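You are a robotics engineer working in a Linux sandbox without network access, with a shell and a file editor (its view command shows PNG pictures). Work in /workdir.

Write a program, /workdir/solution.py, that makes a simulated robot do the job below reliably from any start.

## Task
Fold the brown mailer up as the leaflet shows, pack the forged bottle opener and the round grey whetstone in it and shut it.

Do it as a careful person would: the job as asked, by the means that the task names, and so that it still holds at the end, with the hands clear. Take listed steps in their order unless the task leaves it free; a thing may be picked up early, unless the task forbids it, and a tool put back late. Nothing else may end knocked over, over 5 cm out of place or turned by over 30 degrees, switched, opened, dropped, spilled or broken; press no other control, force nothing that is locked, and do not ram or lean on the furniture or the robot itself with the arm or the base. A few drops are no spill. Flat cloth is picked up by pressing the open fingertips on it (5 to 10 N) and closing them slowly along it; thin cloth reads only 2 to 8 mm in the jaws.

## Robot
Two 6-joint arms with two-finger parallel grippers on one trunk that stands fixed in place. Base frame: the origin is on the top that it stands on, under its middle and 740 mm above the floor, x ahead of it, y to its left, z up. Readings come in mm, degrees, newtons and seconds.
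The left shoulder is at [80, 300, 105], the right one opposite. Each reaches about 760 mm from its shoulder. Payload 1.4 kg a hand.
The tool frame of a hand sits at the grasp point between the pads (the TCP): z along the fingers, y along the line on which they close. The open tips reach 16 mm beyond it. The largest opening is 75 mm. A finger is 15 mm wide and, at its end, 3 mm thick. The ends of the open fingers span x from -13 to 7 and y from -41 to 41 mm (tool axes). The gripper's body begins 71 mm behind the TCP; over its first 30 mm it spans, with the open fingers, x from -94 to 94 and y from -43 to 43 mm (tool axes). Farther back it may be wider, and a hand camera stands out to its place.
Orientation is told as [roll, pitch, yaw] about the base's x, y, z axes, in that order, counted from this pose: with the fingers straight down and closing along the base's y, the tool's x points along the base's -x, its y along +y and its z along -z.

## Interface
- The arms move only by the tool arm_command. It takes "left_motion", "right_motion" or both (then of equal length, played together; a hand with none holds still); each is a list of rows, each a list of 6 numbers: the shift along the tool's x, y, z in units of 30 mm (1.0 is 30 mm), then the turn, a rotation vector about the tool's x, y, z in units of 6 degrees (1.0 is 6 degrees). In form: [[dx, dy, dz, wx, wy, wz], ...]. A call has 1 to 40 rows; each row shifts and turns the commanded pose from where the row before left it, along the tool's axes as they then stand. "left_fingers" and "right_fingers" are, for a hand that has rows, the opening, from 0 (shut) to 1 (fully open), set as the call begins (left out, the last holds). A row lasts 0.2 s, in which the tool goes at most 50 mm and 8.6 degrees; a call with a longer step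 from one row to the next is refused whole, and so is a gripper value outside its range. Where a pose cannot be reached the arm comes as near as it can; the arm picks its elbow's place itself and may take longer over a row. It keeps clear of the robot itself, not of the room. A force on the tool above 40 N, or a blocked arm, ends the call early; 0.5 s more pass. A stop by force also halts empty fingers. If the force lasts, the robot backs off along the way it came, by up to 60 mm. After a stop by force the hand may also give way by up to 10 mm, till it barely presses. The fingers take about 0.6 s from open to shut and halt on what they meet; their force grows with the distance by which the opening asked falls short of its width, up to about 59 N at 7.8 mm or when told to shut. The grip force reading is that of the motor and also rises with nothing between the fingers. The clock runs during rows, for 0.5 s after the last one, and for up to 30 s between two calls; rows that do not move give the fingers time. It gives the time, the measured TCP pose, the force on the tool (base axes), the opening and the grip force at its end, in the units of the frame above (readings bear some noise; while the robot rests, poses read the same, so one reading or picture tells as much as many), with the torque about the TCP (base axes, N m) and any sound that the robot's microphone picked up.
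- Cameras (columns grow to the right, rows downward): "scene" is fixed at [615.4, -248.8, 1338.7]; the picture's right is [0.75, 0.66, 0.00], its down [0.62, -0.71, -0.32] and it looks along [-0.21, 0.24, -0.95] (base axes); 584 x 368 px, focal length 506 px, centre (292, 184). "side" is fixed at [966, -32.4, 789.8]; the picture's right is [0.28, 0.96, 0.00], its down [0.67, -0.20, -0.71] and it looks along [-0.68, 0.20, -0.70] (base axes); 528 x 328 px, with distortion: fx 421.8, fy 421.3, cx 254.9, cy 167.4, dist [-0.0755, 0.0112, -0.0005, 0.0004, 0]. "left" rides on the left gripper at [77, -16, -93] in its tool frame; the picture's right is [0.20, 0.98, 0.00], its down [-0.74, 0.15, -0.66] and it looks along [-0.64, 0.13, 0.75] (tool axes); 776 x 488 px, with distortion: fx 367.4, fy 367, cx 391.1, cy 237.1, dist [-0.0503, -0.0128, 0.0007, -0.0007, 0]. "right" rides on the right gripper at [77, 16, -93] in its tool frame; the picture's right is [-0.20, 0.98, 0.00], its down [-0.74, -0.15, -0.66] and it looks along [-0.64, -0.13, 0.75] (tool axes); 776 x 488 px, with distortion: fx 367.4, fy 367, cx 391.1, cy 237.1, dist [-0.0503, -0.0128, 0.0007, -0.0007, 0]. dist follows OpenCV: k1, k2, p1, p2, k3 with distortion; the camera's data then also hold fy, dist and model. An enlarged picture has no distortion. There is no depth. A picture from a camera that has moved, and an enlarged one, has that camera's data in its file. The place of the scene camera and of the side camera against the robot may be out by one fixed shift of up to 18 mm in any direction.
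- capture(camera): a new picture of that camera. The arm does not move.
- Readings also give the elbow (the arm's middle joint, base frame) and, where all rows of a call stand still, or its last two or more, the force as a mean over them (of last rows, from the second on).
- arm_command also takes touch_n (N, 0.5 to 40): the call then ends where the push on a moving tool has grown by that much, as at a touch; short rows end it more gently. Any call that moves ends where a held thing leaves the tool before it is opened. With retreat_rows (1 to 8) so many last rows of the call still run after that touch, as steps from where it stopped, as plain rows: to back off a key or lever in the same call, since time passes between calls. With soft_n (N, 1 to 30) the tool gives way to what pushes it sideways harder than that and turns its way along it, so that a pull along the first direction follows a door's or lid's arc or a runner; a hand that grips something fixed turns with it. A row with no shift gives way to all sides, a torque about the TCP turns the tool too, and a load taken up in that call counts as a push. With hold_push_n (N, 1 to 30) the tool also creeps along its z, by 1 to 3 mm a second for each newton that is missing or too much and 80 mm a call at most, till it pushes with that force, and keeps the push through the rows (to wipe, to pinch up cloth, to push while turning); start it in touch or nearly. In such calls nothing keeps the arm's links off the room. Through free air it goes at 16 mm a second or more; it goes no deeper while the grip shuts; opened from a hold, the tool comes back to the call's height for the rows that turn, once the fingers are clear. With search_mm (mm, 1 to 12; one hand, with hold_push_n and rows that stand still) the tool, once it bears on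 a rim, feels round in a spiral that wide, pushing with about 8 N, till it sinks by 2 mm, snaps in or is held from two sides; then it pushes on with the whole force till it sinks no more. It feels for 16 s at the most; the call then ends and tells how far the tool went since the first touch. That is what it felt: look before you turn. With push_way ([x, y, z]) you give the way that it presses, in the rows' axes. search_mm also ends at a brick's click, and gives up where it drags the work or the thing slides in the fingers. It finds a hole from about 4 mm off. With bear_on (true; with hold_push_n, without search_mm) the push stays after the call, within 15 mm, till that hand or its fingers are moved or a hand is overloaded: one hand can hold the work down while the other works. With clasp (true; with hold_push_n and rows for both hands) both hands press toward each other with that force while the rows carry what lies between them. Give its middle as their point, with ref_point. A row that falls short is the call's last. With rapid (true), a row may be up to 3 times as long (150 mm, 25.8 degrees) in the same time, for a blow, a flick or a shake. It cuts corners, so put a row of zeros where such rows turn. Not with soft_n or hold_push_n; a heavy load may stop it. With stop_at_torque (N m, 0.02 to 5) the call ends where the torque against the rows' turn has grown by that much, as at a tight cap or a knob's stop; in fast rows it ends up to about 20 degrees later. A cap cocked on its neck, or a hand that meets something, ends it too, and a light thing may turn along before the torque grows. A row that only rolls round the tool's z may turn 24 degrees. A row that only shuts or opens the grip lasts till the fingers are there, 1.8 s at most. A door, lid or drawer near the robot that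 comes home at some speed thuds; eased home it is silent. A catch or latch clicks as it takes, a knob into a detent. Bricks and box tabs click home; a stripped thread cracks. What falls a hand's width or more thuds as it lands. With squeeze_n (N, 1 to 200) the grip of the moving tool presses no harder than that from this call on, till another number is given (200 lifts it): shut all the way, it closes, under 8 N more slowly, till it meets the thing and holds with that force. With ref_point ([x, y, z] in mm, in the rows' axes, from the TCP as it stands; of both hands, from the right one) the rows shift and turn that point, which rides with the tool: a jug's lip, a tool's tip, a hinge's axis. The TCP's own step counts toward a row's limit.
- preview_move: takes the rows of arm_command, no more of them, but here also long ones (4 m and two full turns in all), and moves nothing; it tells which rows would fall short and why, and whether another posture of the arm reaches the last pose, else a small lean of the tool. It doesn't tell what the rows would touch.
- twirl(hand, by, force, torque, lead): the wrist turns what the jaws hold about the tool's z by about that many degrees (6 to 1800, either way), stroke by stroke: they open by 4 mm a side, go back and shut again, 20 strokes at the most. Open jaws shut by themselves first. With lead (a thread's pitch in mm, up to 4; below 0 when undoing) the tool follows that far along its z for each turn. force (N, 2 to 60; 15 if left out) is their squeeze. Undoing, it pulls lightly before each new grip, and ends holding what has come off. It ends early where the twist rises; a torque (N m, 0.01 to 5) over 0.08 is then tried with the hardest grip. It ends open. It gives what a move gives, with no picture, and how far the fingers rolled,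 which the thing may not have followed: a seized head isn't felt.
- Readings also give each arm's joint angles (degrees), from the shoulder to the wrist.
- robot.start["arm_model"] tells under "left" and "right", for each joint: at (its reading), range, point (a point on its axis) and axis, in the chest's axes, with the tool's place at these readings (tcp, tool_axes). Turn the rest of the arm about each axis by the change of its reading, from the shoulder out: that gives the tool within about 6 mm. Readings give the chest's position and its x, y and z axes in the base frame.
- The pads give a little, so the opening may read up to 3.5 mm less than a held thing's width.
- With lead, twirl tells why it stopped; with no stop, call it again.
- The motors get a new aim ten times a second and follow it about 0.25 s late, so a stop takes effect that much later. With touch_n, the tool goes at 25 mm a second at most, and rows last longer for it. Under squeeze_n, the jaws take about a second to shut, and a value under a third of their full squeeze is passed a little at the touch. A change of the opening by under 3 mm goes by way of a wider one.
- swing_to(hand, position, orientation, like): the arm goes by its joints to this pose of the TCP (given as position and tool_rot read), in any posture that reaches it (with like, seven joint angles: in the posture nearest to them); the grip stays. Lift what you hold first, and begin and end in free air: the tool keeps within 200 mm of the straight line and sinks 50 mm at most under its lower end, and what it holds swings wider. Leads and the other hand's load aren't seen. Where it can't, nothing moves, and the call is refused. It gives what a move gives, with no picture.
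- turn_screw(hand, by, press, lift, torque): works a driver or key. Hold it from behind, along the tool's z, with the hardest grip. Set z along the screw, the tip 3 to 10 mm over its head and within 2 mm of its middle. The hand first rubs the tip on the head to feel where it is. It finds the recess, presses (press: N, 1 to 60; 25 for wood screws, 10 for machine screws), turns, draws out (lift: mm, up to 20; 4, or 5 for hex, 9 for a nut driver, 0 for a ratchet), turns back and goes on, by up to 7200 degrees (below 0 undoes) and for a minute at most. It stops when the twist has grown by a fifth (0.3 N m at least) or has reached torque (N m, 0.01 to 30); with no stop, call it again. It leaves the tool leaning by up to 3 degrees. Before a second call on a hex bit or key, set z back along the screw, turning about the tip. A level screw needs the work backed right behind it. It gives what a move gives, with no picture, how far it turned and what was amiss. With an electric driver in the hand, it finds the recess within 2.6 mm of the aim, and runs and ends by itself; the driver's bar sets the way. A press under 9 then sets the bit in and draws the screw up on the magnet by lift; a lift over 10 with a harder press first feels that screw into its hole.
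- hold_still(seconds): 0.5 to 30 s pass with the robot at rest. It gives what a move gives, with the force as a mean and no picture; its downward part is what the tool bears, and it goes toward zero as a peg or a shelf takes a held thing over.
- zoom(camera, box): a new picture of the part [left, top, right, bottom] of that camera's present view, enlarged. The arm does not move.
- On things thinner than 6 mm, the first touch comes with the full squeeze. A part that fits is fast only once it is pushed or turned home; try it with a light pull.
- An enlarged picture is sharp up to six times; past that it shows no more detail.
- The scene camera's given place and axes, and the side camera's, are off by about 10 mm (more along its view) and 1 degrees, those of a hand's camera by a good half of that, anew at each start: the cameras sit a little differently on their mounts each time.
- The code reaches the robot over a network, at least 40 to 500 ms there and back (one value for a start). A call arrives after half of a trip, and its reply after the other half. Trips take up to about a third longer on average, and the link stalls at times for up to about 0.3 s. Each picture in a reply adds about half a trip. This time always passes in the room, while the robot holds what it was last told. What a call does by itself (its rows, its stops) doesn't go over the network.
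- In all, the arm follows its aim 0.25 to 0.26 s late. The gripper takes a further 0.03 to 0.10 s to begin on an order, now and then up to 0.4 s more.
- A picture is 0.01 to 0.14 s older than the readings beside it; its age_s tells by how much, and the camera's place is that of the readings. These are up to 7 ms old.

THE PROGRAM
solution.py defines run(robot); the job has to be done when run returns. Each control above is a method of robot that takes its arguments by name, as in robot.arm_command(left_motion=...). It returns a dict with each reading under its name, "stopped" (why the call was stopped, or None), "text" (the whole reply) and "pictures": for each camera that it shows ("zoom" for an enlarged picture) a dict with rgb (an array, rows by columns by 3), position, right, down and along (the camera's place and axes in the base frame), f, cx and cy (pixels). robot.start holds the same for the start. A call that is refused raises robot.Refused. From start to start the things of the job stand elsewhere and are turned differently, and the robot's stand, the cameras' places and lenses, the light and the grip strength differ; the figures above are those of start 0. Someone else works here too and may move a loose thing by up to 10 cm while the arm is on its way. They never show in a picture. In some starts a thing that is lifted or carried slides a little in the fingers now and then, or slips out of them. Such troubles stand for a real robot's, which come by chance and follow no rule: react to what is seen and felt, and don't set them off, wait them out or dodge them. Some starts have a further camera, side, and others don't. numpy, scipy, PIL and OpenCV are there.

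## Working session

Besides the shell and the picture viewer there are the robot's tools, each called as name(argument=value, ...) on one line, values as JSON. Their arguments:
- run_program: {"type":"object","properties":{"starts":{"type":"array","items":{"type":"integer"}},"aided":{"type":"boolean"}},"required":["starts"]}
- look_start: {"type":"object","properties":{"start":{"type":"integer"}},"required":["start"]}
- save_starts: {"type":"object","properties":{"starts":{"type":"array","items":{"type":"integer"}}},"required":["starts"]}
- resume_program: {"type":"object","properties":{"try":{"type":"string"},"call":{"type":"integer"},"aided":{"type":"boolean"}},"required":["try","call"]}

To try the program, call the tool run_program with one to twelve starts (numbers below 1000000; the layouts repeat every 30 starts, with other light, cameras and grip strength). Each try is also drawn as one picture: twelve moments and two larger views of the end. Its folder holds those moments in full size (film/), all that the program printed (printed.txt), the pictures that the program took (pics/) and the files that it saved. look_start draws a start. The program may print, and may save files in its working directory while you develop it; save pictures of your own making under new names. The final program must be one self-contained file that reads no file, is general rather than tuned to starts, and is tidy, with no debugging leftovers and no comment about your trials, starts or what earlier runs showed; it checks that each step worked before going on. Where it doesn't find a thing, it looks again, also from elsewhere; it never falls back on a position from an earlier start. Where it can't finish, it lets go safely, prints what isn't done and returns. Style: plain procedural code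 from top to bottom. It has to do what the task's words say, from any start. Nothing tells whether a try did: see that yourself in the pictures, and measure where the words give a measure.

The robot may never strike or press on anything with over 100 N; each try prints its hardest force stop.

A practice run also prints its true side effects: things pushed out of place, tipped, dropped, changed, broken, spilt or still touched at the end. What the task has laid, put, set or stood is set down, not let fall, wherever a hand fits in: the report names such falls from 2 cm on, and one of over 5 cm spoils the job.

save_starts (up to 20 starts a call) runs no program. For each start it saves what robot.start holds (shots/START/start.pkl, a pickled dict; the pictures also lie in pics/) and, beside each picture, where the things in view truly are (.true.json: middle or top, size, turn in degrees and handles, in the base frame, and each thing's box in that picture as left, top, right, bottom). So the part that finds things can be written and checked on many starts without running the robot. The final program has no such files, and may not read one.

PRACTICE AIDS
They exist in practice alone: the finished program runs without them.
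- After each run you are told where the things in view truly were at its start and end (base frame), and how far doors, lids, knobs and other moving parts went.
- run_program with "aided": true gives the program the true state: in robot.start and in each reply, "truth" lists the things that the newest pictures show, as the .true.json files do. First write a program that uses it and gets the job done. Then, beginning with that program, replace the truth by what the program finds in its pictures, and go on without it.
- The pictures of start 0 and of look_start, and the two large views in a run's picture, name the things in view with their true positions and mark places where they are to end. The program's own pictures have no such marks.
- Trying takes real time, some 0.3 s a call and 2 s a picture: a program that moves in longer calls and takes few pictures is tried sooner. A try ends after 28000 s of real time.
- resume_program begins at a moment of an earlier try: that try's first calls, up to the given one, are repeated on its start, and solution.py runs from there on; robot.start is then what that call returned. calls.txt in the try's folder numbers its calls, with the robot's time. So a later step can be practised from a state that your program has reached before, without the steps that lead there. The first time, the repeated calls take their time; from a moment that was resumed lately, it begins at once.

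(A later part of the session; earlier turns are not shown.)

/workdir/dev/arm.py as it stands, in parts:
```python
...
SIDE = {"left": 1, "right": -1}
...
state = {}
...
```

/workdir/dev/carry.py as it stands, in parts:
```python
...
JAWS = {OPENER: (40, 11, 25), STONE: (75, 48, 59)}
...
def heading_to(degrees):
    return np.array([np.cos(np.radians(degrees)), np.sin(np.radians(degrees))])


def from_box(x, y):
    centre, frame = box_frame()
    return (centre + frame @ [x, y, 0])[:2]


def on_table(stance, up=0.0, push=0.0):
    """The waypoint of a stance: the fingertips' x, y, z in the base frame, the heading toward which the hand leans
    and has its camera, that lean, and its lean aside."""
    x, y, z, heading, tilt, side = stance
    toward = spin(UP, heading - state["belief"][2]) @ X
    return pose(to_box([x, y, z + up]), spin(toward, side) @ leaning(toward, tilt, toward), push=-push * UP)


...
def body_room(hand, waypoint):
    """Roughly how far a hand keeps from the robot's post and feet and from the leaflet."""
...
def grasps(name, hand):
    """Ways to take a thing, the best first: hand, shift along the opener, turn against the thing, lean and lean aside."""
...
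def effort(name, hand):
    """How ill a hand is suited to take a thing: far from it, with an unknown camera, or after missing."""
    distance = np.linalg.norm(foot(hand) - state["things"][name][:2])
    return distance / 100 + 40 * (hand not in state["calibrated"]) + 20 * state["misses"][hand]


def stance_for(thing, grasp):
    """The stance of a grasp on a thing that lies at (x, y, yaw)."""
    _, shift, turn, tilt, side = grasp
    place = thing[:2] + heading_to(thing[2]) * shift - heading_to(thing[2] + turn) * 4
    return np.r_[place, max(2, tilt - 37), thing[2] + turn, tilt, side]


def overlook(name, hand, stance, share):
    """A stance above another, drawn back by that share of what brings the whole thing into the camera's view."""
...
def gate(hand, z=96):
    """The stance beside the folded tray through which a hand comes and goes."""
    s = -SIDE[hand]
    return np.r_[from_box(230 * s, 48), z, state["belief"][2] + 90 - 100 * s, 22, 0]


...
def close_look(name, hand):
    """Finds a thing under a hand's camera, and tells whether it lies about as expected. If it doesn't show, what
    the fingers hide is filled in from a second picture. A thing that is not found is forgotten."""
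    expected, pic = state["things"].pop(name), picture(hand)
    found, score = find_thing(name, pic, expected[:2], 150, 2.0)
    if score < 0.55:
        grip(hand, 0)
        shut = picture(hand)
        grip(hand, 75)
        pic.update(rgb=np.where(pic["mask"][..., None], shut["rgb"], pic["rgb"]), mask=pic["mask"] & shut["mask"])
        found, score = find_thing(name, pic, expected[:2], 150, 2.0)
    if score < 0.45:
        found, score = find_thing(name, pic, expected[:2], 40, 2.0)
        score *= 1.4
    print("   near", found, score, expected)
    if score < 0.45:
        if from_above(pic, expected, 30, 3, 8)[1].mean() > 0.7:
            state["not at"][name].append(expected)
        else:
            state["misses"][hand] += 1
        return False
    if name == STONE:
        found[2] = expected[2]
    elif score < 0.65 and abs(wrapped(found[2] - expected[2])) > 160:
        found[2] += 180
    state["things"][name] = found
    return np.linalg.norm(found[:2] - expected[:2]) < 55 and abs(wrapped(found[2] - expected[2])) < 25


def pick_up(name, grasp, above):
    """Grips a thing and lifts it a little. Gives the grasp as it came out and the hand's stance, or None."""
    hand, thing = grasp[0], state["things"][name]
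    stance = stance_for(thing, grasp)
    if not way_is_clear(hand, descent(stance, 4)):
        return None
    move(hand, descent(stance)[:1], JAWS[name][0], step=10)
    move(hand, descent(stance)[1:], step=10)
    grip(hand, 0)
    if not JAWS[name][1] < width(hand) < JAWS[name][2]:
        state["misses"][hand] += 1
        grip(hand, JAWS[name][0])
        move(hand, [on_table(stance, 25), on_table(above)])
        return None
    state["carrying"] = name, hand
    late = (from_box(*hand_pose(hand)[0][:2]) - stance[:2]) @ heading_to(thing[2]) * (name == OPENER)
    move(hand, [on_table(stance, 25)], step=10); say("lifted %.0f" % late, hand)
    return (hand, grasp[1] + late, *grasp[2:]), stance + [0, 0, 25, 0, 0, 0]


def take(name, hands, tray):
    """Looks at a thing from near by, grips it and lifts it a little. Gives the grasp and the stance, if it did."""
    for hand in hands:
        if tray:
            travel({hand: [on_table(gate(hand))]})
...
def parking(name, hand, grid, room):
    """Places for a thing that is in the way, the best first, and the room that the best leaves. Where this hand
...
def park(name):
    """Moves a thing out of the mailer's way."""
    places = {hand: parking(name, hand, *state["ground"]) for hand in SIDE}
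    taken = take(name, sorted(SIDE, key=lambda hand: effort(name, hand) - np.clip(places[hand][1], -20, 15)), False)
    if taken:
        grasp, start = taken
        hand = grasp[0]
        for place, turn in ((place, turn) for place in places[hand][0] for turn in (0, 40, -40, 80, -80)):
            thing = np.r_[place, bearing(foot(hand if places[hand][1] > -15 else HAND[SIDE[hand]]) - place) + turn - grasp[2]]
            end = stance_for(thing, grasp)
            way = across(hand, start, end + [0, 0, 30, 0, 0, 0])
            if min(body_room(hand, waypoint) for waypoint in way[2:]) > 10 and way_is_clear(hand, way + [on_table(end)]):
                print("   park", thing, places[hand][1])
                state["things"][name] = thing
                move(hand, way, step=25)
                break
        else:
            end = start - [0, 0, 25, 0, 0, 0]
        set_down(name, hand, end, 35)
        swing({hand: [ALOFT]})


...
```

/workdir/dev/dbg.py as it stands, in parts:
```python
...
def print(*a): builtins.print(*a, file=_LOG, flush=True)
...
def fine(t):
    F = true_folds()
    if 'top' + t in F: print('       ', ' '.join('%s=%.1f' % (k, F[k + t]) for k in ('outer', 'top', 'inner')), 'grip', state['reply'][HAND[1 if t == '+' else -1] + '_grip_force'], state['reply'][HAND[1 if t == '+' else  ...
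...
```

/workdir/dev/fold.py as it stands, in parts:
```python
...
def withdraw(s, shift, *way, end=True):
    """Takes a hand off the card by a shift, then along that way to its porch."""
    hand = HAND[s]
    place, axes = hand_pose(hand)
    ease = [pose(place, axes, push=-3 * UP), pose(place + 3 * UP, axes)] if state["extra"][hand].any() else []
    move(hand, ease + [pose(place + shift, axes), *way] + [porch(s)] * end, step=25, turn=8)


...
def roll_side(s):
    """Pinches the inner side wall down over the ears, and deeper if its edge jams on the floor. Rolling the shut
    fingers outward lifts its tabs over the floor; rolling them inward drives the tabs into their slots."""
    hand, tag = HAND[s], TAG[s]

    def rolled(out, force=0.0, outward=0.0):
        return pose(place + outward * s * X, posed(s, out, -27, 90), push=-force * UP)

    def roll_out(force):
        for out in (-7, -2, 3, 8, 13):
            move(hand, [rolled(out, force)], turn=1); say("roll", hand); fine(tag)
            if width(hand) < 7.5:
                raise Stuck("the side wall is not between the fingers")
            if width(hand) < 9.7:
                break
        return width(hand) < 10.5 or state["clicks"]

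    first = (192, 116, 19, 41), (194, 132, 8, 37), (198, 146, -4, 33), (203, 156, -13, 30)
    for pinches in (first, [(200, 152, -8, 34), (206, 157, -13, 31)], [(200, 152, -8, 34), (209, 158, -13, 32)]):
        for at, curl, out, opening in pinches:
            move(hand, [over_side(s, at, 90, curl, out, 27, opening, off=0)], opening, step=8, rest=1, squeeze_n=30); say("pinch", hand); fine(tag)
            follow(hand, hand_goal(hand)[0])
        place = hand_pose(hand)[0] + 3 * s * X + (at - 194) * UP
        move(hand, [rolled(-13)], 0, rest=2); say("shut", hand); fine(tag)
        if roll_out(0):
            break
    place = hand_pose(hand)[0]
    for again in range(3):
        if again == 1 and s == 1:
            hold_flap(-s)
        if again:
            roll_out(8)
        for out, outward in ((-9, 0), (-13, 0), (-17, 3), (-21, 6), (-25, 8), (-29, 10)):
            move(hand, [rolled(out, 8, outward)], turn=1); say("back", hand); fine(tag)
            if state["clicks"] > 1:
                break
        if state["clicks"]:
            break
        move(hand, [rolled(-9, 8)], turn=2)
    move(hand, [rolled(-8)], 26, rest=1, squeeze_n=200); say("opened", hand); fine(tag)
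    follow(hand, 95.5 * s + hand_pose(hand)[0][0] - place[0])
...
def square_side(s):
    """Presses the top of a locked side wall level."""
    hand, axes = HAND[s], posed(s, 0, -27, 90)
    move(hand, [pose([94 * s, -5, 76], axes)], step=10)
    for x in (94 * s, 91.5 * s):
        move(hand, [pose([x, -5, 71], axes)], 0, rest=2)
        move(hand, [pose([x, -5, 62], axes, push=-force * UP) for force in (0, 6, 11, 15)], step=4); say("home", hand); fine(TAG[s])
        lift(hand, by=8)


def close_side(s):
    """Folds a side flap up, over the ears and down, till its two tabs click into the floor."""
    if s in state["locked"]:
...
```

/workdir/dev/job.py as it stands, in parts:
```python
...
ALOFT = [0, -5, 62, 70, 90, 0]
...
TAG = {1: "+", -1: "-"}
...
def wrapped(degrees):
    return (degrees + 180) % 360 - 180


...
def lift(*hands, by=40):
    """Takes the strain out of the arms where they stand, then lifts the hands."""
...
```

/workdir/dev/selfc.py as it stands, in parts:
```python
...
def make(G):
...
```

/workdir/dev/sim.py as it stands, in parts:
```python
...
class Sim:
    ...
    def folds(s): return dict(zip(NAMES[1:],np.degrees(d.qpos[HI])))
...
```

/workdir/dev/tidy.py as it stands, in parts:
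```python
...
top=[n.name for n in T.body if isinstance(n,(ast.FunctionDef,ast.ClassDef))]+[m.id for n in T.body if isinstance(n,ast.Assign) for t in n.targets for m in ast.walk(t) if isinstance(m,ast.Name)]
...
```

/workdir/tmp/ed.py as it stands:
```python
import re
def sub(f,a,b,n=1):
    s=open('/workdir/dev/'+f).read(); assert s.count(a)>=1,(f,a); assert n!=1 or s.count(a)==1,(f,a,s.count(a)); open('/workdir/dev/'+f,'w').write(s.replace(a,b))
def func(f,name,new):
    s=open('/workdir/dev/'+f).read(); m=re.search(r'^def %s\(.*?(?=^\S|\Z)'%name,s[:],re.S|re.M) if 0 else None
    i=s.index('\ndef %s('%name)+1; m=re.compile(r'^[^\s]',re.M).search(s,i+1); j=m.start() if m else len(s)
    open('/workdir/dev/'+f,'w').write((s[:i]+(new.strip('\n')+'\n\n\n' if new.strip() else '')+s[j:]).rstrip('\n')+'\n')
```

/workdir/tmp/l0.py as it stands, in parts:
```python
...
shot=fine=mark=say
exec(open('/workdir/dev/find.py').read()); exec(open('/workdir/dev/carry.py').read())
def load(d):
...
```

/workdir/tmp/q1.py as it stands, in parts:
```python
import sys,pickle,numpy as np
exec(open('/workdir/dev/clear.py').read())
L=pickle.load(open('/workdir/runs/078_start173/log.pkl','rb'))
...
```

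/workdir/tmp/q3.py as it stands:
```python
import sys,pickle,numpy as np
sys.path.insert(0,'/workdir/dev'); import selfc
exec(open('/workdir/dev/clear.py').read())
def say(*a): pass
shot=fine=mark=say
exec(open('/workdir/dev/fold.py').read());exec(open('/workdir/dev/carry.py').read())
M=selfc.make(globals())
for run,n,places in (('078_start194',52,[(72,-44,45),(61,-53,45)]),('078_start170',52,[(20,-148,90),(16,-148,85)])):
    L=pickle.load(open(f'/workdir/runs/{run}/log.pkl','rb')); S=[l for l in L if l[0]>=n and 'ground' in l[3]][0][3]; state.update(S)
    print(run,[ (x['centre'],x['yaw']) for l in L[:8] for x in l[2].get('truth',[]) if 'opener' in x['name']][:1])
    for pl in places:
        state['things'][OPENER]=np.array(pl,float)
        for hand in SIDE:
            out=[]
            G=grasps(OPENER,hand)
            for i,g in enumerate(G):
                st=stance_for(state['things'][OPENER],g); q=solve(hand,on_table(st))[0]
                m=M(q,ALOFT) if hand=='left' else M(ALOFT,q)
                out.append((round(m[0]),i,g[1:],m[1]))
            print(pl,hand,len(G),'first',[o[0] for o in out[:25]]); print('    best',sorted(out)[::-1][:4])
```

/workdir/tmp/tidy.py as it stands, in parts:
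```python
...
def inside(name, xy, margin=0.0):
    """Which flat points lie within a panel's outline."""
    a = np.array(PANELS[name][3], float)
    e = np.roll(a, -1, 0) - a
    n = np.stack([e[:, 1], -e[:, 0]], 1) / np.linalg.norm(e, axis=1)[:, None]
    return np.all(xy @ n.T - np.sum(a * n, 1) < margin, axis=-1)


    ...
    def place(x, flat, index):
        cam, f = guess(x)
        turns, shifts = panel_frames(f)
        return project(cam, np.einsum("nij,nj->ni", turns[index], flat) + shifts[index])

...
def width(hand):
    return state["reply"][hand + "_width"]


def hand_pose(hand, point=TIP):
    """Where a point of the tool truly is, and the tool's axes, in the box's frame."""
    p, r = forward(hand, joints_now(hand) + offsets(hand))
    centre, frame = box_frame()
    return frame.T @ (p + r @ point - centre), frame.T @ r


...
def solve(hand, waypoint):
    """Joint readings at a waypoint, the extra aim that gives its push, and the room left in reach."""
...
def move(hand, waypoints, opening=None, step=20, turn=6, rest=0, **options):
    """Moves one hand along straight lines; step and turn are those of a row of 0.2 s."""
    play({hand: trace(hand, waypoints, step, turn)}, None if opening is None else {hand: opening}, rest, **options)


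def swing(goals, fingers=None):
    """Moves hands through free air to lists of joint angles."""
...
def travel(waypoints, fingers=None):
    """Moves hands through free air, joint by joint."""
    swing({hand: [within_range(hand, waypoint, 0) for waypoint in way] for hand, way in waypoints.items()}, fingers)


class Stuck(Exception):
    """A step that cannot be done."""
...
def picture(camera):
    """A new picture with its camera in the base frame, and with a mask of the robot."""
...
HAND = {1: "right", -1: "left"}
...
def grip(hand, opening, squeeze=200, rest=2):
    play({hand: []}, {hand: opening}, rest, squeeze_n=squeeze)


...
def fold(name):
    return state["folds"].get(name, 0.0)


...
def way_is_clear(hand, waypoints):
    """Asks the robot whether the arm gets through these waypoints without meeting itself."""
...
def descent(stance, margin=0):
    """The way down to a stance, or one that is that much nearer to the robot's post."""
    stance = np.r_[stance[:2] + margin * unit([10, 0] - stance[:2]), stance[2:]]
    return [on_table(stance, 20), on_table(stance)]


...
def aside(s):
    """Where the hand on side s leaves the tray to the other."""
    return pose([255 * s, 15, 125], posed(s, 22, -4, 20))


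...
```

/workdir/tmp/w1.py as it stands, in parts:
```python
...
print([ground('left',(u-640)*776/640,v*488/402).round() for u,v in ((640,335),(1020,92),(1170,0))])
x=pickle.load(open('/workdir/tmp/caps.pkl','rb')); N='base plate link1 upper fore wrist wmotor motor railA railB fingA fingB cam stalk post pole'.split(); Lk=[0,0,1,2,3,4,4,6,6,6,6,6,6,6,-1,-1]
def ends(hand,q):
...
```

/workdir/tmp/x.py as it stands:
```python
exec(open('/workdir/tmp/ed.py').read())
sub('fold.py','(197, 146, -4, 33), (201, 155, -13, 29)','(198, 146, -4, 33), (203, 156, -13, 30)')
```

```bash
cd /workdir; cat dev/clear.py | head -8; sed -i "s#exec(open('/workdir/dev/fold.py').read());#OPENER,STONE='bottle opener','whetstone';exec(open('/workdir/dev/fold.py').read());#" tmp/q3.py; python3 tmp/q3.py
```

```text
"""clearance between the hand and the panels"""
exec(''.join(open(f'/workdir/dev/{p}.py').read() for p in('model','fit','arm','see','job')))
np.set_printoptions(precision=1,suppress=True,linewidth=220)
state['folds']={}; state['belief']=np.r_[BENCH,np.zeros(12)]
def _box(x0,x1,y0,y1,z0,z1,d=5):
    g=np.stack(np.meshgrid(*[np.linspace(a,b,max(int((b-a)/d)+1,2)) for a,b in((x0,x1),(y0,y1),(z0,z1))]),-1).reshape(-1,3)
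    return g[np.any(np.isclose(g,[x0,y0,z0])|np.isclose(g,[x1,y1,z1]),1)]
_C={}
078_start194 [([61.0, -53.0, 9.0], 45.0)]
(72, -44, 45) left 160 first [-15, -22, -13, -17, -22, -23, -20, -12, -11, -22, -22, -12, -24, -20, -10, -10, -17, -12, -22, -12, -23, -13, -31, -9, -12]
    best [(10, 114, (-35, 0, 17, 30), 'left fingA/left post'), (8, 73, (-35, 0, 25, 30), 'left fingA/left post'), (7, 96, (-35, 0, 32, 30), 'left fingA/left post'), (6, 92, (-35, 0, 8, 20), 'left fingA/left post')]
(72, -44, 45) right 174 first [-7, -8, -4, -7, -6, 6, -5, 1, -3, 4, -6, 7, 3, -18, 3, -19, 3, 13, 6, -11, -5, 5, 13, 3, -6]
    best [(19, 115, (8, 180, -4, -30), 'right fingA/right post'), (19, 88, (8, 180, 8, -30), 'right fingA/right post'), (19, 68, (8, 180, 17, -30), 'right fingA/right post'), (19, 45, (8, 180, 25, -30), 'right fingA/right post')]
(61, -53, 45) left 159 first [-22, -18, -24, -23, -22, -25, -8, -11, -24, -22, -25, -21, -23, -11, -4, -25, -25, -12, -20, -35, -15, -20, -38, -13, 5]
    best [(17, 104, (-35, 0, 17, 30), 'left fingA/left post'), (14, 59, (-35, 0, 25, 30), 'left fingA/left post'), (12, 80, (-35, 0, 32, 30), 'left fingA/left post'), (12, 78, (-35, 0, 8, 20), 'left fore/left pole')]
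(61, -53, 45) right 178 first [-7, -8, -5, -2, 4, -1, -5, 4, -3, 0, 4, 9, 1, -7, -18, 4, 3, 16, 4, 2, -3, 1, 4, 10, -6]
    best [(20, 88, (-35, 180, 17, -30), 'right fingA/right post'), (20, 32, (-35, 180, 25, -20), 'right fingA/right post'), (19, 54, (-35, 180, 17, -20), 'right fingA/right post'), (19, 35, (-35, 180, 42, -10), 'right railA/right post')]Traceback (most recent call last):
  File "/workdir/tmp/q3.py", line 9, in <module>
    L=pickle.load(open(f'/workdir/runs/{run}/log.pkl','rb')); S=[l for l in L if l[0]>=n and 'ground' in l[3]][0][3]; state.update(S)
EOFError: Ran out of input
```

```bash
cd /workdir; cat > tmp/q3.py <<'E'
import sys,pickle,numpy as np
sys.path.insert(0,'/workdir/dev'); import selfc
exec(open('/workdir/dev/clear.py').read())
def say(*a): pass
shot=fine=mark=say
OPENER,STONE='bottle opener','whetstone';exec(open('/workdir/dev/fold.py').read());exec(open('/workdir/dev/carry.py').read())
M=selfc.make(globals())
np.set_printoptions(precision=0)
print(pickle.load(open('/workdir/tmp/caps.pkl','rb')))
L=pickle.load(open(f'/workdir/runs/078_start194/log.pkl','rb')); S=[l for l in L if l[0]>=52 and 'ground' in l[3]][0][3]; state.update(S)
for pl in [(72,-44,45),(16,-148,85)]:
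    state['things'][OPENER]=np.array(pl,float)
    for hand in SIDE:
        out=[]
        G=grasps(OPENER,hand)
        for i,g in enumerate(G):
            st=stance_for(state['things'][OPENER],g); ms=[]
            for w in (on_table(st),on_table(overlook(OPENER,hand,st,0))):
                q=solve(hand,w)[0]; ms.append(M(q,ALOFT) if hand=='left' else M(ALOFT,q))
            out.append((round(ms[0][0]),round(ms[1][0]),round(body_room(hand,on_table(st))),i,g[1:],ms[0][1].replace('left ','').replace('right ','')))
        print(pl,hand,len(G)); print('   first',[o[:3] for o in out[:12]]); print('    best',sorted(out)[::-1][:4])
E
python3 tmp/q3.py
```

```text
[[  -2.    1.  -99.    3.   38.  -44.   38.]
 [ -10.  -66.  -88.   -5.   73.  -80.   53.]
 [  -9.   -2.   39.   23.    6.    4.   50.]
 [ -20.   -4.   30.   -2.   -1.  264.    4.]
 [ -21.   45. -232.    6.   47.  134.    1.]
 [   1.    2.  -74.   -0.    1.   -1.   -1.]
 [-136.   15.   16.   21.   34.    4.    3.]
 [ -41.   10. -108.  -45.    8. -169.  -37.]
 [-116.  -78. -102.  -74.   56.  -54.    4.]
 [  14.  -43.  -77.    4.   24.  -76.  -31.]
 [ -11.   31.    9.   -1.   52.  -55.    2.]
 [  -7.  -25.   16.   -4.  -53.  -70.    2.]
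 [  79.   17.  -90.   79.   27. -100.    4.]
 [ -31.    8. -125.   81.   14. -129.    1.]
 [   8.    5.   32.  -12.   -0.   73.   47.]
 [   7.    0.   -0.  -24.   22.  699.    6.]]
(72, -44, 45) left 160
   first [(-15, -4, -19), (-22, -1, -7), (-13, -4, -19), (-17, -4, -19), (-22, -4, -17), (-23, -1, -8), (-20, -1, -7), (-12, -4, -19), (-11, 1, -18), (-22, -4, -17), (-22, -4, -17), (-12, -4, -19)]
    best [(10, -2, -3, 114, (-35, 0, 17, 30), 'fingA/post'), (8, -2, -3, 73, (-35, 0, 25, 30), 'fingA/post'), (7, -2, -3, 96, (-35, 0, 32, 30), 'fingA/post'), (6, 14, -5, 92, (-35, 0, 8, 20), 'fingA/post')]
(72, -44, 45) right 174
   first [(-7, 16, -1), (-8, 16, -1), (-4, 16, -2), (-7, 16, -3), (-6, 16, 0), (6, 22, -2), (-5, 16, 0), (1, 19, -3), (-3, 10, -8), (4, 22, -2), (-6, 10, -5), (7, 22, -3)]
    best [(19, 31, -2, 115, (8, 180, -4, -30), 'fingA/post'), (19, 30, -1, 45, (8, 180, 25, -30), 'fingA/post'), (19, 30, -2, 88, (8, 180, 8, -30), 'fingA/post'), (19, 30, -2, 68, (8, 180, 17, -30), 'fingA/post')]
(16, -148, 85) left 145
   first [(6, 8, 1), (-12, 8, -5), (9, 8, -3), (9, 28, 3), (-1, 0, -4), (3, 30, -6), (9, 8, -14), (31, 44, 19), (-14, 13, -15), (0, 1, -8), (12, 25, 1), (-24, 2, -23)]
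    best [(47, 49, -6, 70, (-35, 0, 8, -20), 'cam/post'), (37, 38, -45, 140, (-35, 0, 17, 30), 'fore/pole'), (35, 36, -35, 120, (-15, 0, 8, 30), 'fore/pole'), (33, 40, 3, 41, (-35, 0, 17, -30), 'stalk/post')]
(16, -148, 85) right 168
   first [(-6, 11, 25), (9, 29, 23), (-1, 16, 10), (-5, -7, -4), (13, 33, 6), (28, 41, 8), (17, 36, -11), (25, 35, -7), (25, 41, -5), (6, 4, -25), (9, 19, 10), (21, 35, -17)]
    best [(28, 41, 8, 5, (8, 180, 17, 30), 'railA/post'), (25, 41, -5, 8, (8, 180, 25, 30), 'fingB/plate'), (25, 35, -7, 7, (8, 180, 17, 20), 'fingB/plate'), (22, 27, -22, 12, (8, 180, 17, 10), 'fingB/plate')]
```

```bash
cd /workdir; cat dev/e30.py dev/build.py; grep MARK runs/078_start194/log.txt | head -3; grep MARK runs/078_start170/log.txt | head -3; grep MARK runs/078_start184/log.txt | head -3; grep -n "def grip" -A8 dev/job.py
```

```text
FROM,TO=None,99
def trial():
    for i in range(state.get('step',0) if FROM is None else FROM,min(TO,len(STEPS))):
        ok=attempt(*STEPS[i][1:])
        if not ok: print('Not done:',STEPS[i][0]); return
        state['step']=i+1; say('DONE '+STEPS[i][0]); print('    ',things_true(),state['things']); mark('s%d'%(i+1))
"""build.py EXPERIMENT [RUN:CALL|RUN:MARK ...]: assembles a development solution.py"""
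import sys,base64,zlib,os,pickle,glob,re
parts=['model','fit','arm','see']+[p for p in('find','job','fold','carry','pack','main') if os.path.exists(f'/workdir/dev/{p}.py')]+['dbg',sys.argv[1]]
s=''.join(open(f'/workdir/dev/{p}.py').read() for p in parts); B=[]
for a in sys.argv[2:]:
    r,c=a.split(':')
    for d in sorted(glob.glob(f'/workdir/runs/{int(r):03d}_*' if r.isdigit() else '/workdir/runs/'+r)):
        m=[c] if c.isdigit() else re.findall(r'MARK %s (\d+)'%c,open(d+'/log.txt').read())
        if not m: continue
        L=[l for l in pickle.load(open(d+'/log.pkl','rb')) if l[0]<=int(m[-1])]; T={}
        for l in L:
            for t in l[2].get('truth') or []: T[t['name'].replace('brown mailer ','')]=dict(t,n=l[0])
        R=L[-1][3]['reply']; print(os.path.basename(d),'call',L[-1][0],L[-1][1])
        B.append((list(map(float,[*R['left_elbow'],*R['right_elbow'],*R['left_position'],*R['right_position']])),base64.b64encode(zlib.compress(pickle.dumps((L[-1][0],L[-1][3],T)))).decode()))
s+='\nBLOB=%r\n'%B
s+='''
def run(robot):
    try:
        if BLOB:
            R=robot.start; k=np.r_[R['left_elbow'],R['right_elbow'],R['left_position'],R['right_position']] if 'left_elbow' in R else 0
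            restore(robot,min(BLOB,key=lambda b:np.abs(np.array(b[0])-k).sum())[1])
        else: begin(robot); _note(robot.start)
        trial()
    except Exception:
        import traceback; print(traceback.format_exc()[-700:])
    dump()
'''
open('/workdir/solution.py','w').write(s)
MARK s1 51
MARK s1 51
   REMARK 55 ["left hand out of reach, approached as far as the arm can: row 21 (row 21: the arm would meet the robot's body; short by 11.0 mm and 1.0 degrees)"]
   REMARK 184 ["left hand out of reach, approached as far as the arm can: row 21 (row 21: the arm would meet the robot's body; short by 3.0 mm and 0.0 degrees)"]
MARK s1 51
MARK s2 51
   REMARK 475 ["right hand out of reach, approached as far as the arm can: row 2 (row 2: the arm would meet the robot's body; short by 8.0 mm and 0.0 degrees)"]
49:def grip(hand, opening, squeeze=200, rest=2):
50-    play({hand: []}, {hand: opening}, rest, squeeze_n=squeeze)
51-
52-
53-def lift(*hands, by=40):
54-    """Takes the strain out of the arms where they stand, then lifts the hands."""
55-    ways = {}
56-    for hand in hands:
57-        place, axes = hand_pose(hand)
```

```bash
cd /workdir; cat > dev/e39.py <<'E'
def trial():
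    name=OPENER
    for hand in ('right',):
        ways=grasps(name,hand)[:70]
        for opening in (75,40):
            grip(hand,opening)
            ok=[]
            for i,g in enumerate(ways):
                st=stance_for(state['things'][name],g)
                if way_is_clear(hand,[on_table(overlook(name,hand,st,0))]+descent(st,6)): ok.append(i)
            print(hand,opening,ok,_time.time()%1000)
        g=ways[17]; st=stance_for(state['things'][name],g); way_is_clear(hand,[on_table(overlook(name,hand,st,0))]+descent(st,6)); print(_D['log'][-1][2]['text'][:600])
E
python3 dev/build.py e39 078_start194:51
```

```text
078_start194 call 51 arm_command
```

resume_program(try="078_start194", call=51, aided=true)

```text
start 194: the program ran to its end; ended at 190 s after 143 calls; force stops 0; side effects: none; picture: runs/079_start194/film.png
truly, at the start (base frame, mm): brown mailer middle [406.0, 73.0, 2.0], turned 26.0 degrees; forged bottle opener middle [61.0, -53.0, 9.0], turned 45.0 degrees; brown mailer inside top [404.0, 76.0, 3.0], turned 26.0 degrees; round grey whetstone middle [652.0, 276.0, 9.0], turned -3.0 degrees; brown mailer right lid wing middle [433.0, 267.0, 2.0], turned to 0.0 degrees (shut 90.0, open 0.0); brown mailer tuck flap middle [302.0, 288.0, 2.0], turned to -0.0 degrees (shut 90.0, open 0.0); brown mailer lid middle [335.0, 219.0, 2.0], turned to -0.0 degrees (shut 90.0, open 0.0); brown mailer right back ear middle [477.0, 197.0, 2.0], turned to 0.0 degrees (shut 90.0, open 0.0); brown mailer back wall middle [370.0, 147.0, 2.0], turned to -0.0 degrees (shut 90.0, open 0.0); brown mailer left lid wing middle [238.0, 172.0, 2.0], turned to 0.0 degrees (shut 90.0, open 0.0); brown mailer right outer wall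 middle [521.0, 128.0, 2.0], turned to -0.0 degrees (shut 90.0, open 0.0); brown mailer right wall top middle [551.0, 143.0, 2.0], turned to 0.0 degrees (shut 90.0, open 0.0); brown mailer right inner wall middle [580.0, 157.0, 2.0], turned to 0.0 degrees (shut 90.0, open 0.0); brown mailer left back ear middle [265.0, 94.0, 2.0], turned to 0.0 degrees (shut 90.0, open 0.0); brown mailer left front ear middle [335.0, -51.0, 2.0], turned to -0.0 degrees (shut 90.0, open 0.0); leaflet middle [396.0, 588.0, 133.0], turned 59.0 degrees
truly, at the end (base frame, mm): brown mailer middle [406.0, 73.0, 2.0], turned 26.0 degrees; forged bottle opener middle [61.0, -53.0, 9.0], turned 45.0 degrees; brown mailer inside top [404.0, 76.0, 3.0], turned 26.0 degrees; round grey whetstone middle [652.0, 276.0, 9.0], turned -3.0 degrees; brown mailer right lid wing middle [433.0, 267.0, 2.0], turned to 0.0 degrees (shut 90.0, open 0.0); brown mailer tuck flap middle [302.0, 288.0, 2.0], turned to -0.0 degrees (shut 90.0, open 0.0); brown mailer lid middle [335.0, 219.0, 2.0], turned to -0.0 degrees (shut 90.0, open 0.0); brown mailer right back ear middle [477.0, 197.0, 2.0], turned to 0.0 degrees (shut 90.0, open 0.0); brown mailer back wall middle [370.0, 147.0, 2.0], turned to -0.0 degrees (shut 90.0, open 0.0); leaflet middle [396.0, 588.0, 133.0], turned 59.0 degrees; brown mailer left lid wing middle [238.0, 172.0, 2.0], turned to 0.0 degrees (shut 90.0, open 0.0); brown mailer right outer wall middle [521.0, 128.0, 2.0], turned to -0.0 degrees (shut 90.0, open 0.0); brown mailer right wall top middle [551.0, 143.0, 2.0], turned to 0.0 degrees (shut 90.0, open 0.0); brown mailer right inner wall middle [580.0, 157.0, 2.0], turned to 0.0 degrees (shut 90.0, open 0.0); brown mailer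 left back ear middle [265.0, 94.0, 2.0], turned to 0.0 degrees (shut 90.0, open 0.0)
truly, parts that move: brown mailer right lid wing turns from 90 (shut) to 0 (open) degrees: 0 at the start, 0 to 0 on the way, 0 at the end; brown mailer tuck flap turns from 90 (shut) to 0 (open) degrees: -0 at the start, -0 to -0 on the way, -0 at the end; brown mailer lid turns from 90 (shut) to 0 (open) degrees: -0 at the start, -0 to -0 on the way, -0 at the end; brown mailer right back ear turns from 90 (shut) to 0 (open) degrees: 0 at the start, 0 to 0 on the way, 0 at the end; brown mailer back wall turns from 90 (shut) to 0 (open) degrees: -0 at the start, -0 to -0 on the way, -0 at the end; brown mailer left lid wing turns from 90 (shut) to 0 (open) degrees: 0 at the start, 0 to 0 on the way, 0 at the end; brown mailer right outer wall turns from 90 (shut) to 0 (open) degrees: -0 at the start, -0 to -0 on the way, -0 at the end; brown mailer right wall top turns from 90 (shut) to 0 (open) degrees: 0 at the start, 0 to 0 on the way, 0 at the end
```

```bash
cd /workdir; cat runs/079*/log.txt | cut -c1-700
```

```text
right 75 [] 502.2444713115692
right 40 [5, 11, 17, 18, 21, 22, 27, 29, 30, 35, 36, 38, 39, 41, 43, 45, 46, 48, 50, 51, 53, 56, 57, 58, 61, 62, 63, 64, 66, 67, 68] 547.484601020813
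every row is in reach
```

```bash
cd /workdir; grep -E "grasp|near|Trouble|search|park|look" runs/078_start184/log.txt | cut -c1-120 | head -12; sed -n '52,140p' runs/078_start184/calls.txt | awk '{print $4}' | uniq -c | tr '\n' ' '; cat > tmp/q4.py <<'E'
import sys,pickle,numpy as np
sys.path.insert(0,'/workdir/dev'); import selfc
exec(open('/workdir/dev/clear.py').read())
def say(*a): pass
shot=fine=mark=say
OPENER,STONE='bottle opener','whetstone';exec(open('/workdir/dev/fold.py').read());exec(open('/workdir/dev/carry.py').read())
M=selfc.make(globals())
L=pickle.load(open(f'/workdir/runs/078_start184/log.pkl','rb')); S=[l for l in L if l[0]>=52 and 'ground' in l[3]][0][3]; state.update(S)
print(state['things'],state['calibrated'],state['belief'][:3],state['leaflet'])
for hand in SIDE:
    P=parking(STONE,hand,*state['ground']); print(hand,P[1],np.array(P[0][:5]).tolist(),effort(STONE,hand))
    G=grasps(STONE,hand); out=[]
    for g in G[:12]:
        q=solve(hand,on_table(stance_for(state['things'][STONE],g)))[0]; out.append((round(g[2]),g[3],round((M(q,ALOFT) if hand=='left' else M(ALOFT,q))[0])))
    print(len(G),out)
E
python3 tmp/q4.py
```

```text
   look left 7 good 408 0.84 chg [ -1.3  -0.4   1.9 -13.3 -19.6  -4.9] box [179.7 -91.2  84.6] dq [-0.3  0.6  0.  -0.9  
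   look right 12 good 446 0.85 chg [ -1.5   3.5   4.2 -10.7 -15.6  -5.8] box [169.7 -91.7  82.4] dq [-0.5  0.8 -0.   1.1
   search bottle opener (None, 0.5)
   search bottle opener (None, 0.5)
   search bottle opener (array([ 152., -440.,   10.]), np.float32(0.89457655))
   search whetstone (array([ 24., 112.,   0.]), np.float32(0.6954584))
   grasp whetstone ('right', 0, np.float64(-35.0062560141766), 25, 0) 1
   near [ 24. 118.   0.] 0.86039174 [ 24. 112.   0.]
   grasp whetstone ('right', 0, np.float64(-34.66123855311439), 25, 0) 1
   near [ 24.7 114.3   0. ] 0.88828397 [ 20.7 120.3   0. ]
   grasp whetstone ('right', 0, np.float64(-34.71057088213449), 25, 0) 1
   near [ 25.4 112.6   0. ] 0.8782275 [ 21.4 116.6   0. ]
      1 arm_command       1 preview_move       1 arm_command       1 capture       1 preview_move       4 arm_command      50 preview_move       5 arm_command       1 preview_move       1 arm_command       1 capture       1 preview_move       4 arm_command      17 preview_move {'bottle opener': array([ 152., -440.,   10.]), 'whetstone': array([ 24., 112.,   0.])} {'right', 'left'} [169.7 -91.7  82.4] [-120.    0.   80.]
left 10.0 [[270.0, 370.0], [260.0, 380.0], [270.0, 320.0], [260.0, 360.0], [260.0, 330.0]] 1.9141577782408639
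56 [(-1, 25, 8), (29, 32, 18), (29, 25, 14), (-1, 32, 20), (-1, 37, 19), (-1, 17, -7), (29, 37, 13), (29, 42, 10), (-1, 42, 20), (29, 46, 8), (-1, 8, 26), (-1, 46, 21)]
right 60.0 [[220.0, -580.0], [170.0, -600.0], [190.0, -590.0], [180.0, -610.0], [220.0, -610.0]] 4.135698248180106
56 [(-35, 25, 3), (-5, 25, 9), (-35, 32, 6), (-5, 32, 21), (-5, 17, -3), (-35, 37, 4), (-5, 37, 22), (-35, 42, 3), (-5, 42, 23), (-35, 17, -1), (-35, 46, 3), (-5, 46, 25)]
```

```bash
cd /workdir; mkdir -p bak/079; cp dev/*.py bak/079/; cat > tmp/c1.py <<'E'
exec(open('/workdir/tmp/ed.py').read())
sub('carry.py','''    place = thing[:2] + heading_to(thing[2]) * shift - heading_to(thing[2] + turn) * 4
''','''    place = thing[:2] + heading_to(thing[2]) * shift - heading_to(thing[2] + turn) * max(4, tilt / 3 - 5)
''')
sub('carry.py','''    if score < 0.55:
        grip(hand, 0)
        shut = picture(hand)
        grip(hand, 75)
''','''    if score < 0.55:
        grip(hand, 0)
        shut = picture(hand)
''')
func('carry.py','pick_up','''def pick_up(name, grasp, above):
    """Grips a thing in this way or a like one and lifts it a little. Gives the grasp and the hand's stance, or None."""
    hand, thing = grasp[0], state["things"][name]
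    grip(hand, JAWS[name][0])
    for grasp in [grasp] + [other for other in grasps(name, hand) if abs(wrapped(other[2] - grasp[2])) < 30][:30]:
        stance = stance_for(thing, grasp)
        if way_is_clear(hand, descent(stance, 4)):
            break
    else:
        state["misses"][hand] += 1
        return None
    move(hand, descent(stance)[:1], step=10)
    move(hand, descent(stance)[1:], step=10)
    grip(hand, 0)
    if not JAWS[name][1] < width(hand) < JAWS[name][2]:
        state["misses"][hand] += 1
        grip(hand, JAWS[name][0])
        move(hand, [on_table(stance, 25), on_table(above)])
        return None
    state["carrying"] = name, hand
    late = (from_box(*hand_pose(hand)[0][:2]) - stance[:2]) @ heading_to(thing[2]) * (name == OPENER)
    move(hand, [on_table(stance, 25)], step=10); say("lifted %.0f" % late, hand)
    return (hand, grasp[1] + late, *grasp[2:]), stance + [0, 0, 25, 0, 0, 0]
''')
func('carry.py','take','''def approach(name, hand, tray):
    """A grasp that the arm gets to, the stance from which the hand looks at the thing first, and the way there."""
    def plan(share):
        above = overlook(name, hand, stance, share)
        way = across(hand, gate(hand), above) if tray else [on_table(above)]
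        return way_is_clear(hand, way + descent(stance, 6)) and (grasp, above, way)

    ways = grasps(name, hand)[:80]
    first = 3 * state["misses"][hand] % max(len(ways[:25]), 1)
    for rank, grasp in enumerate(ways[first:] + ways[:first]):
        stance = stance_for(state["things"][name], grasp)
        steep = plan(0)
        found = (steep or rank < 5) and (plan(1) or plan(0.5) or steep)
        if found:
            return found


def take(name, hands, tray):
    """Looks at a thing from near by, grips it and lifts it a little. Gives the grasp and the stance, if it did."""
    for hand in hands:
        if tray:
            travel({hand: [on_table(gate(hand))]})
        grip(hand, JAWS[name][0])
        found = approach(name, hand, tray)
        if not found:
            continue
        grasp, above, way = found
        print("   grasp", name, grasp, above)
        travel({hand: way})
        if body_room(hand, way[-1]) > 20:
            grip(hand, 75)
        taken = close_look(name, hand) and pick_up(name, grasp, above)
        if not taken and tray:
            travel({hand: way[-2::-1] + [on_table(gate(hand))]}, {hand: 40})
        elif not taken:
            swing({hand: [ALOFT]}, {hand: 40})
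        return taken
    raise Stuck("the %s is out of reach" % name)
''')
sub('carry.py','np.clip(places[hand][1], -20, 15)','np.clip(places[hand][1], -20, 5)')
sub('carry.py','''        else:
            end = start - [0, 0, 25, 0, 0, 0]
''','''        else:
            state["misses"][hand] += 1
            end = start - [0, 0, 25, 0, 0, 0]
''')
sub('fold.py','(-25, 8), (-29, 10)):','(-25, 8), (-29, 10), (-33, 12))[:7 if again else 6]:')
sub('fold.py','''    for x in (94 * s, 91.5 * s):
''','''    for x in (94 * s, 91.5 * s, 89 * s):
''')
sub('fold.py','''say("home", hand); fine(TAG[s])
        lift(hand, by=8)
''','''say("home", hand); fine(TAG[s])
        across, _, height = hand_pose(hand)[0]
        lift(hand, by=8)
        if height < 52 and s * across < 95:
            break
''')
E
python3 tmp/c1.py; grep -n "def square_side" -A14 dev/fold.py; grep -n "def lift" -A14 dev/job.py; grep -n "def withdraw" -A14 dev/job.py; grep -n "def picture" -A32 dev/see.py
```

```text
334:def square_side(s):
335-    """Presses the top of a locked side wall level."""
336-    hand, axes = HAND[s], posed(s, 0, -27, 90)
337-    move(hand, [pose([94 * s, -5, 76], axes)], step=10)
338-    for x in (94 * s, 91.5 * s, 89 * s):
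339-        move(hand, [pose([x, -5, 71], axes)], 0, rest=2)
340-        move(hand, [pose([x, -5, 62], axes, push=-force * UP) for force in (0, 6, 11, 15)], step=4); say("home", hand); fine(TAG[s])
341-        across, _, height = hand_pose(hand)[0]
342-        lift(hand, by=8)
343-        if height < 52 and s * across < 95:
344-            break
345-
346-
347-def close_side(s):
348-    """Folds a side flap up, over the ears and down, till its two tabs click into the floor."""
53:def lift(*hands, by=40):
54-    """Takes the strain out of the arms where they stand, then lifts the hands."""
55-    ways = {}
56-    for hand in hands:
57-        place, axes = hand_pose(hand)
58-        ways[hand] = [pose(place, axes, push=(0, 0, -4))] if state["extra"][hand].any() else []
59-        ways[hand] += [pose(place + 4 * UP, axes), pose(place + by * UP, axes)]
60-    both(ways, step=12)
61-
62-
63-def bear_down(spots, force):
64-    """Sets fingertips on the card: {hand: (place, axes)}."""
65-    both({hand: [pose(place + 12 * UP, axes)] for hand, (place, axes) in spots.items()})
66-    both({hand: [pose(place - UP, axes), pose(place - UP, axes, push=-force * UP)] for hand, (place, axes) in spots.items()}, step=5)
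67-
```

```bash
cd /workdir; cat > tmp/c2.py <<'E'
exec(open('/workdir/tmp/ed.py').read())
sub('fold.py','''        across, _, height = hand_pose(hand)[0]
        lift(hand, by=8)
        if height < 52 and s * across < 95:
            break
''','''        place = hand_pose(hand)[0]
        lift(hand, by=max(8, 70 - place[2]))
        if place[2] < 52 and s * place[0] < 95:
            break
''')
sub('fold.py','"""Presses the top of a locked side wall level."""','"""Presses the top of a locked side wall level, ever farther in till the fingertip slides off inside."""')
sub('carry.py','[on_table(gate(hand))]}, {hand: 40})','[on_table(gate(hand))]}, {hand: JAWS[name][0]})')
sub('carry.py','swing({hand: [ALOFT]}, {hand: 40})','swing({hand: [ALOFT]}, {hand: JAWS[name][0]})')
sub('fold.py','''    hand, tag = HAND[s], TAG[s]

    def rolled''','''    hand = HAND[s]

    def rolled''')
s=open('/workdir/dev/fold.py').read().replace('fine(tag)','fine(TAG[s])'); open('/workdir/dev/fold.py','w').write(s)
E
python3 tmp/c2.py; cat dev/tidy.py; python3 dev/tidy.py tmp/tidy_out.py; awk 'length>120' tmp/tidy_out.py | cut -c1-150; cat dev/e35.py
```

```text
"""tidy.py [OUT]: assembles the final program, without the development statements"""
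import ast,sys,re,collections
s=''.join(open(f'/workdir/dev/{p}.py').read() for p in ('head','model','fit','arm','see','find','job','fold','carry','pack','main'))
def dev(n):
    if not(isinstance(n,ast.Expr) and isinstance(n.value,ast.Call) and isinstance(n.value.func,ast.Name)): return False
    f=n.value.func.id
    return f in('say','shot','mark','fine') or f=='print' and isinstance(n.value.args[0],ast.Constant) and n.value.args[0].value.startswith('  ')
L=s.split('\n')
for n in sorted((n for n in ast.walk(ast.parse(s)) if dev(n)),key=lambda n:(-n.lineno,-n.col_offset)):
    assert n.lineno==n.end_lineno
    l=L[n.lineno-1]; a,b=l[:n.col_offset],l[n.end_col_offset:]
    if a.endswith('; '): l=a[:-2]+b
    elif b.startswith('; '): l=a+b[2:]
    else: assert not(a+b).strip(); l=None
    L[n.lineno-1]=l
s='\n'.join(l for l in L if l is not None)
s=re.sub(r', "marks": \(now, good\)','',s); s=re.sub(r' "sd": np.sqrt\(np.diag\(np.linalg.inv\(info\)\)\),','',s)
exec(open('/workdir/dev/wrap.py').read())
t=ast.dump(ast.parse(s)); s=wrap(s); assert ast.dump(ast.parse(s))==t
open(sys.argv[1] if sys.argv[1:] else '/workdir/solution.py','w').write(s)
T=ast.parse(s); used=collections.Counter(n.id for n in ast.walk(T) if isinstance(n,ast.Name) and isinstance(n.ctx,ast.Load))
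top=[n.name for n in T.body if isinstance(n,(ast.FunctionDef,ast.ClassDef))]+[m.id for n in T.body if isinstance(n,ast.Assign) for t in n.targets for m in ast.walk(t) if isinstance(m,ast.Name)]
print('unused top:',[n for n in top if not used[n] and n!='run'],'twice:',[n for n,c in collections.Counter(top).items() if c>1])
import builtins,symtable
known=set(top)|set(dir(builtins))|{(a.asname or a.name) for n in T.body if isinstance(n,(ast.Import,ast.ImportFrom)) for a in n.names}|{m.id for n in T.body if isinstance(n,ast.For) for m in ast.walk(n) if isinstance(m,ast.Name) and isinstance(m.ctx,ast.Store)}
def walk(t):
    for y in t.get_symbols():
        if y.is_global() and y.get_name() not in known: print('undefined',t.get_name(),y.get_name())
    for c in t.get_children(): walk(c)
walk(symtable.symtable(s,'x','exec'))
for f in ast.walk(T):
    if isinstance(f,ast.FunctionDef):
        ld={n.id for n in ast.walk(f) if isinstance(n,ast.Name) and isinstance(n.ctx,ast.Load)}
        st={n.id for n in ast.walk(f) if isinstance(n,ast.Name) and isinstance(n.ctx,ast.Store)}|{a.arg for a in f.args.args}
        if st-ld-{'_'}: print('unused in',f.name,st-ld-{'_'})
print(len(s.split('\n')),'lines; longest',max(map(len,s.split('\n'))),'; semicolons',[i+1 for i,l in enumerate(s.split('\n')) if re.search(r'\); \w',l) and '"""' not in l and '#' not in l])
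unused top: [] twice: []
undefined top sy
undefined top a
unused in survey {'shift'}
2210 lines; longest 139 ; semicolons []
    """Draws the model onto the nearest edges; x holds the camera's turn and shift and the changes of the named folds."""
    """Fits a camera (given in the box's frame) and the loose folds {name: spread} to a picture, from several first guesses."""
    """A thing's place and turn near a place, and how well it fits: the opener is dark, the stone bluer than the table."""
# The mailer's place (x, y, yaw) while it is flat and once its walls are up, and where its middle stays while it is turned.
    """Tool axes of the hand on side s, leaning outward and toward the lid; its camera is outward (0) or in front (90)."""
    """One hand tips the mailer, so that the other gets a finger under the side flap and raises it. Gives the way over the top."""
    """Looks for a thing all over the table, but not on the leaflet, in the tray or where a closer look has shown that it isn't."""
    """Ways to take a thing, the best first: hand, shift along the opener, turn against the thing, lean and lean aside."""
        ground = ground + (valid & (warmth > -0.05) & (warmth < 0.4) & (np.abs(light) < 0.4) & (colour[..., 1] > -0.05)).astype(np.float32)
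    """Whether a thing lies where the mailer passes, or between the arms' feet, where the tray would bar the way to it."""
    """Ways to lay a thing in the tray, the best first. The opener lies askew along the front wall, the stone behind its tail."""
    """Presses the lid down by its crease and pinches the tuck in behind the front wall, while the other hand backs the tray."""
FROM,TO=None,10
def trial():
    for i in range(state.get('step',0) if FROM is None else FROM,min(TO,len(STEPS))):
        ok=attempt(*STEPS[i][1:])
        if not ok: print('Not done:',STEPS[i][0]); return
        state['step']=i+1; say('DONE '+STEPS[i][0]); print('    ',things_true(),state['things']); mark('s%d'%(i+1))
```

```bash
cd /workdir; cat > tmp/c3.py <<'E'
import glob
R=[("Draws the model onto the nearest edges; x holds the camera's turn and shift and the changes of the named folds.","Draws the model onto the nearest edges; x holds the camera's turn and shift and the changes of the folds."),
("Fits a camera (given in the box's frame) and the loose folds {name: spread} to a picture, from several first guesses.","Fits a camera (in the box's frame) and the loose folds {name: spread} to a picture, from several guesses."),
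("A thing's place and turn near a place, and how well it fits: the opener is dark, the stone bluer than the table.","A thing's place and turn near a place, and how well it fits: the opener is dark, the stone bluish."),
("# The mailer's place (x, y, yaw) while it is flat and once its walls are up, and where its middle stays while it is turned.","# The mailer's place (x, y, yaw) while it is flat and once its walls are up, and the spot on which it is turned."),
("Tool axes of the hand on side s, leaning outward and toward the lid; its camera is outward (0) or in front (90).","Tool axes on side s, leaning outward and toward the lid, with the camera outward (0) or in front (90)."),
("One hand tips the mailer, so that the other gets a finger under the side flap and raises it. Gives the way over the top.","One hand tips the mailer; the other gets under the side flap and raises it. Gives the way over the top."),
("Looks for a thing all over the table, but not on the leaflet, in the tray or where a closer look has shown that it isn't.","Looks for a thing all over the table, but not on the leaflet, in the tray or where a close look missed it."),
("Ways to take a thing, the best first: hand, shift along the opener, turn against the thing, lean and lean aside.","Ways to take a thing, the best first: hand, shift along it, turn against it, lean and lean aside."),
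("""        ground = ground + (valid & (warmth > -0.05) & (warmth < 0.4) & (np.abs(light) < 0.4) & (colour[..., 1] > -0.05)).astype(np.float32)
""","""        wood = (warmth > -0.05) & (warmth < 0.4) & (np.abs(light) < 0.4) & (colour[..., 1] > -0.05)
        ground = ground + (valid & wood).astype(np.float32)
"""),
("Whether a thing lies where the mailer passes, or between the arms' feet, where the tray would bar the way to it.","Whether a thing lies where the mailer passes, or between the arms' feet, where the tray would bar the way."),
("Ways to lay a thing in the tray, the best first. The opener lies askew along the front wall, the stone behind its tail.","Ways to lay a thing in the tray, the best first: the opener askew in front, the stone behind its tail."),
("Presses the lid down by its crease and pinches the tuck in behind the front wall, while the other hand backs the tray.","Presses the lid down and pinches the tuck in behind the front wall, while the other hand backs the tray."),
]
for a,b in R:
    n=0
    for f in 'head model fit arm see find job fold carry pack main'.split():
        s=open(f'/workdir/dev/{f}.py').read()
        if a in s: n+=1; open(f'/workdir/dev/{f}.py','w').write(s.replace(a,b))
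    if n!=1: print('MISS',a[:50])
E
python3 tmp/c3.py; python3 dev/tidy.py; awk 'length>120' solution.py; mkdir -p bak/080; cp dev/*.py solution.py bak/080/; python3 -c "import solution"; head -30 solution.py
```

```text
unused top: [] twice: []
undefined top sy
undefined top a
unused in survey {'shift'}
2211 lines; longest 120 ; semicolons []
"""Folds the mailer, packs the bottle opener and the whetstone in it and shuts it.

A model of the mailer's cut is fitted to the hand cameras' pictures before each touch. That gives the mailer's
place, the angles of its folds and the errors of the arms' readings. Lengths are in mm and angles in degrees;
most waypoints are given in the box's frame, and s is +1 for the right hand's side and -1 for the left's.
"""
from contextlib import suppress
from itertools import chain, product

import numpy as np
import cv2
from scipy.optimize import least_squares
from scipy.spatial import cKDTree
from scipy.spatial.transform import Rotation


def spin(axis, degrees):
    """Rotation matrix about an axis."""
    axis = np.asarray(axis, float)
    return Rotation.from_rotvec(axis / np.linalg.norm(axis) * np.radians(degrees)).as_matrix()


def unit(v):
    v = np.asarray(v, float)
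    return v / np.linalg.norm(v)


def mirrored(half):
    """A whole outline from its half on the +x side."""
    return half + [(-x, y) for x, y in reversed(half)]
```

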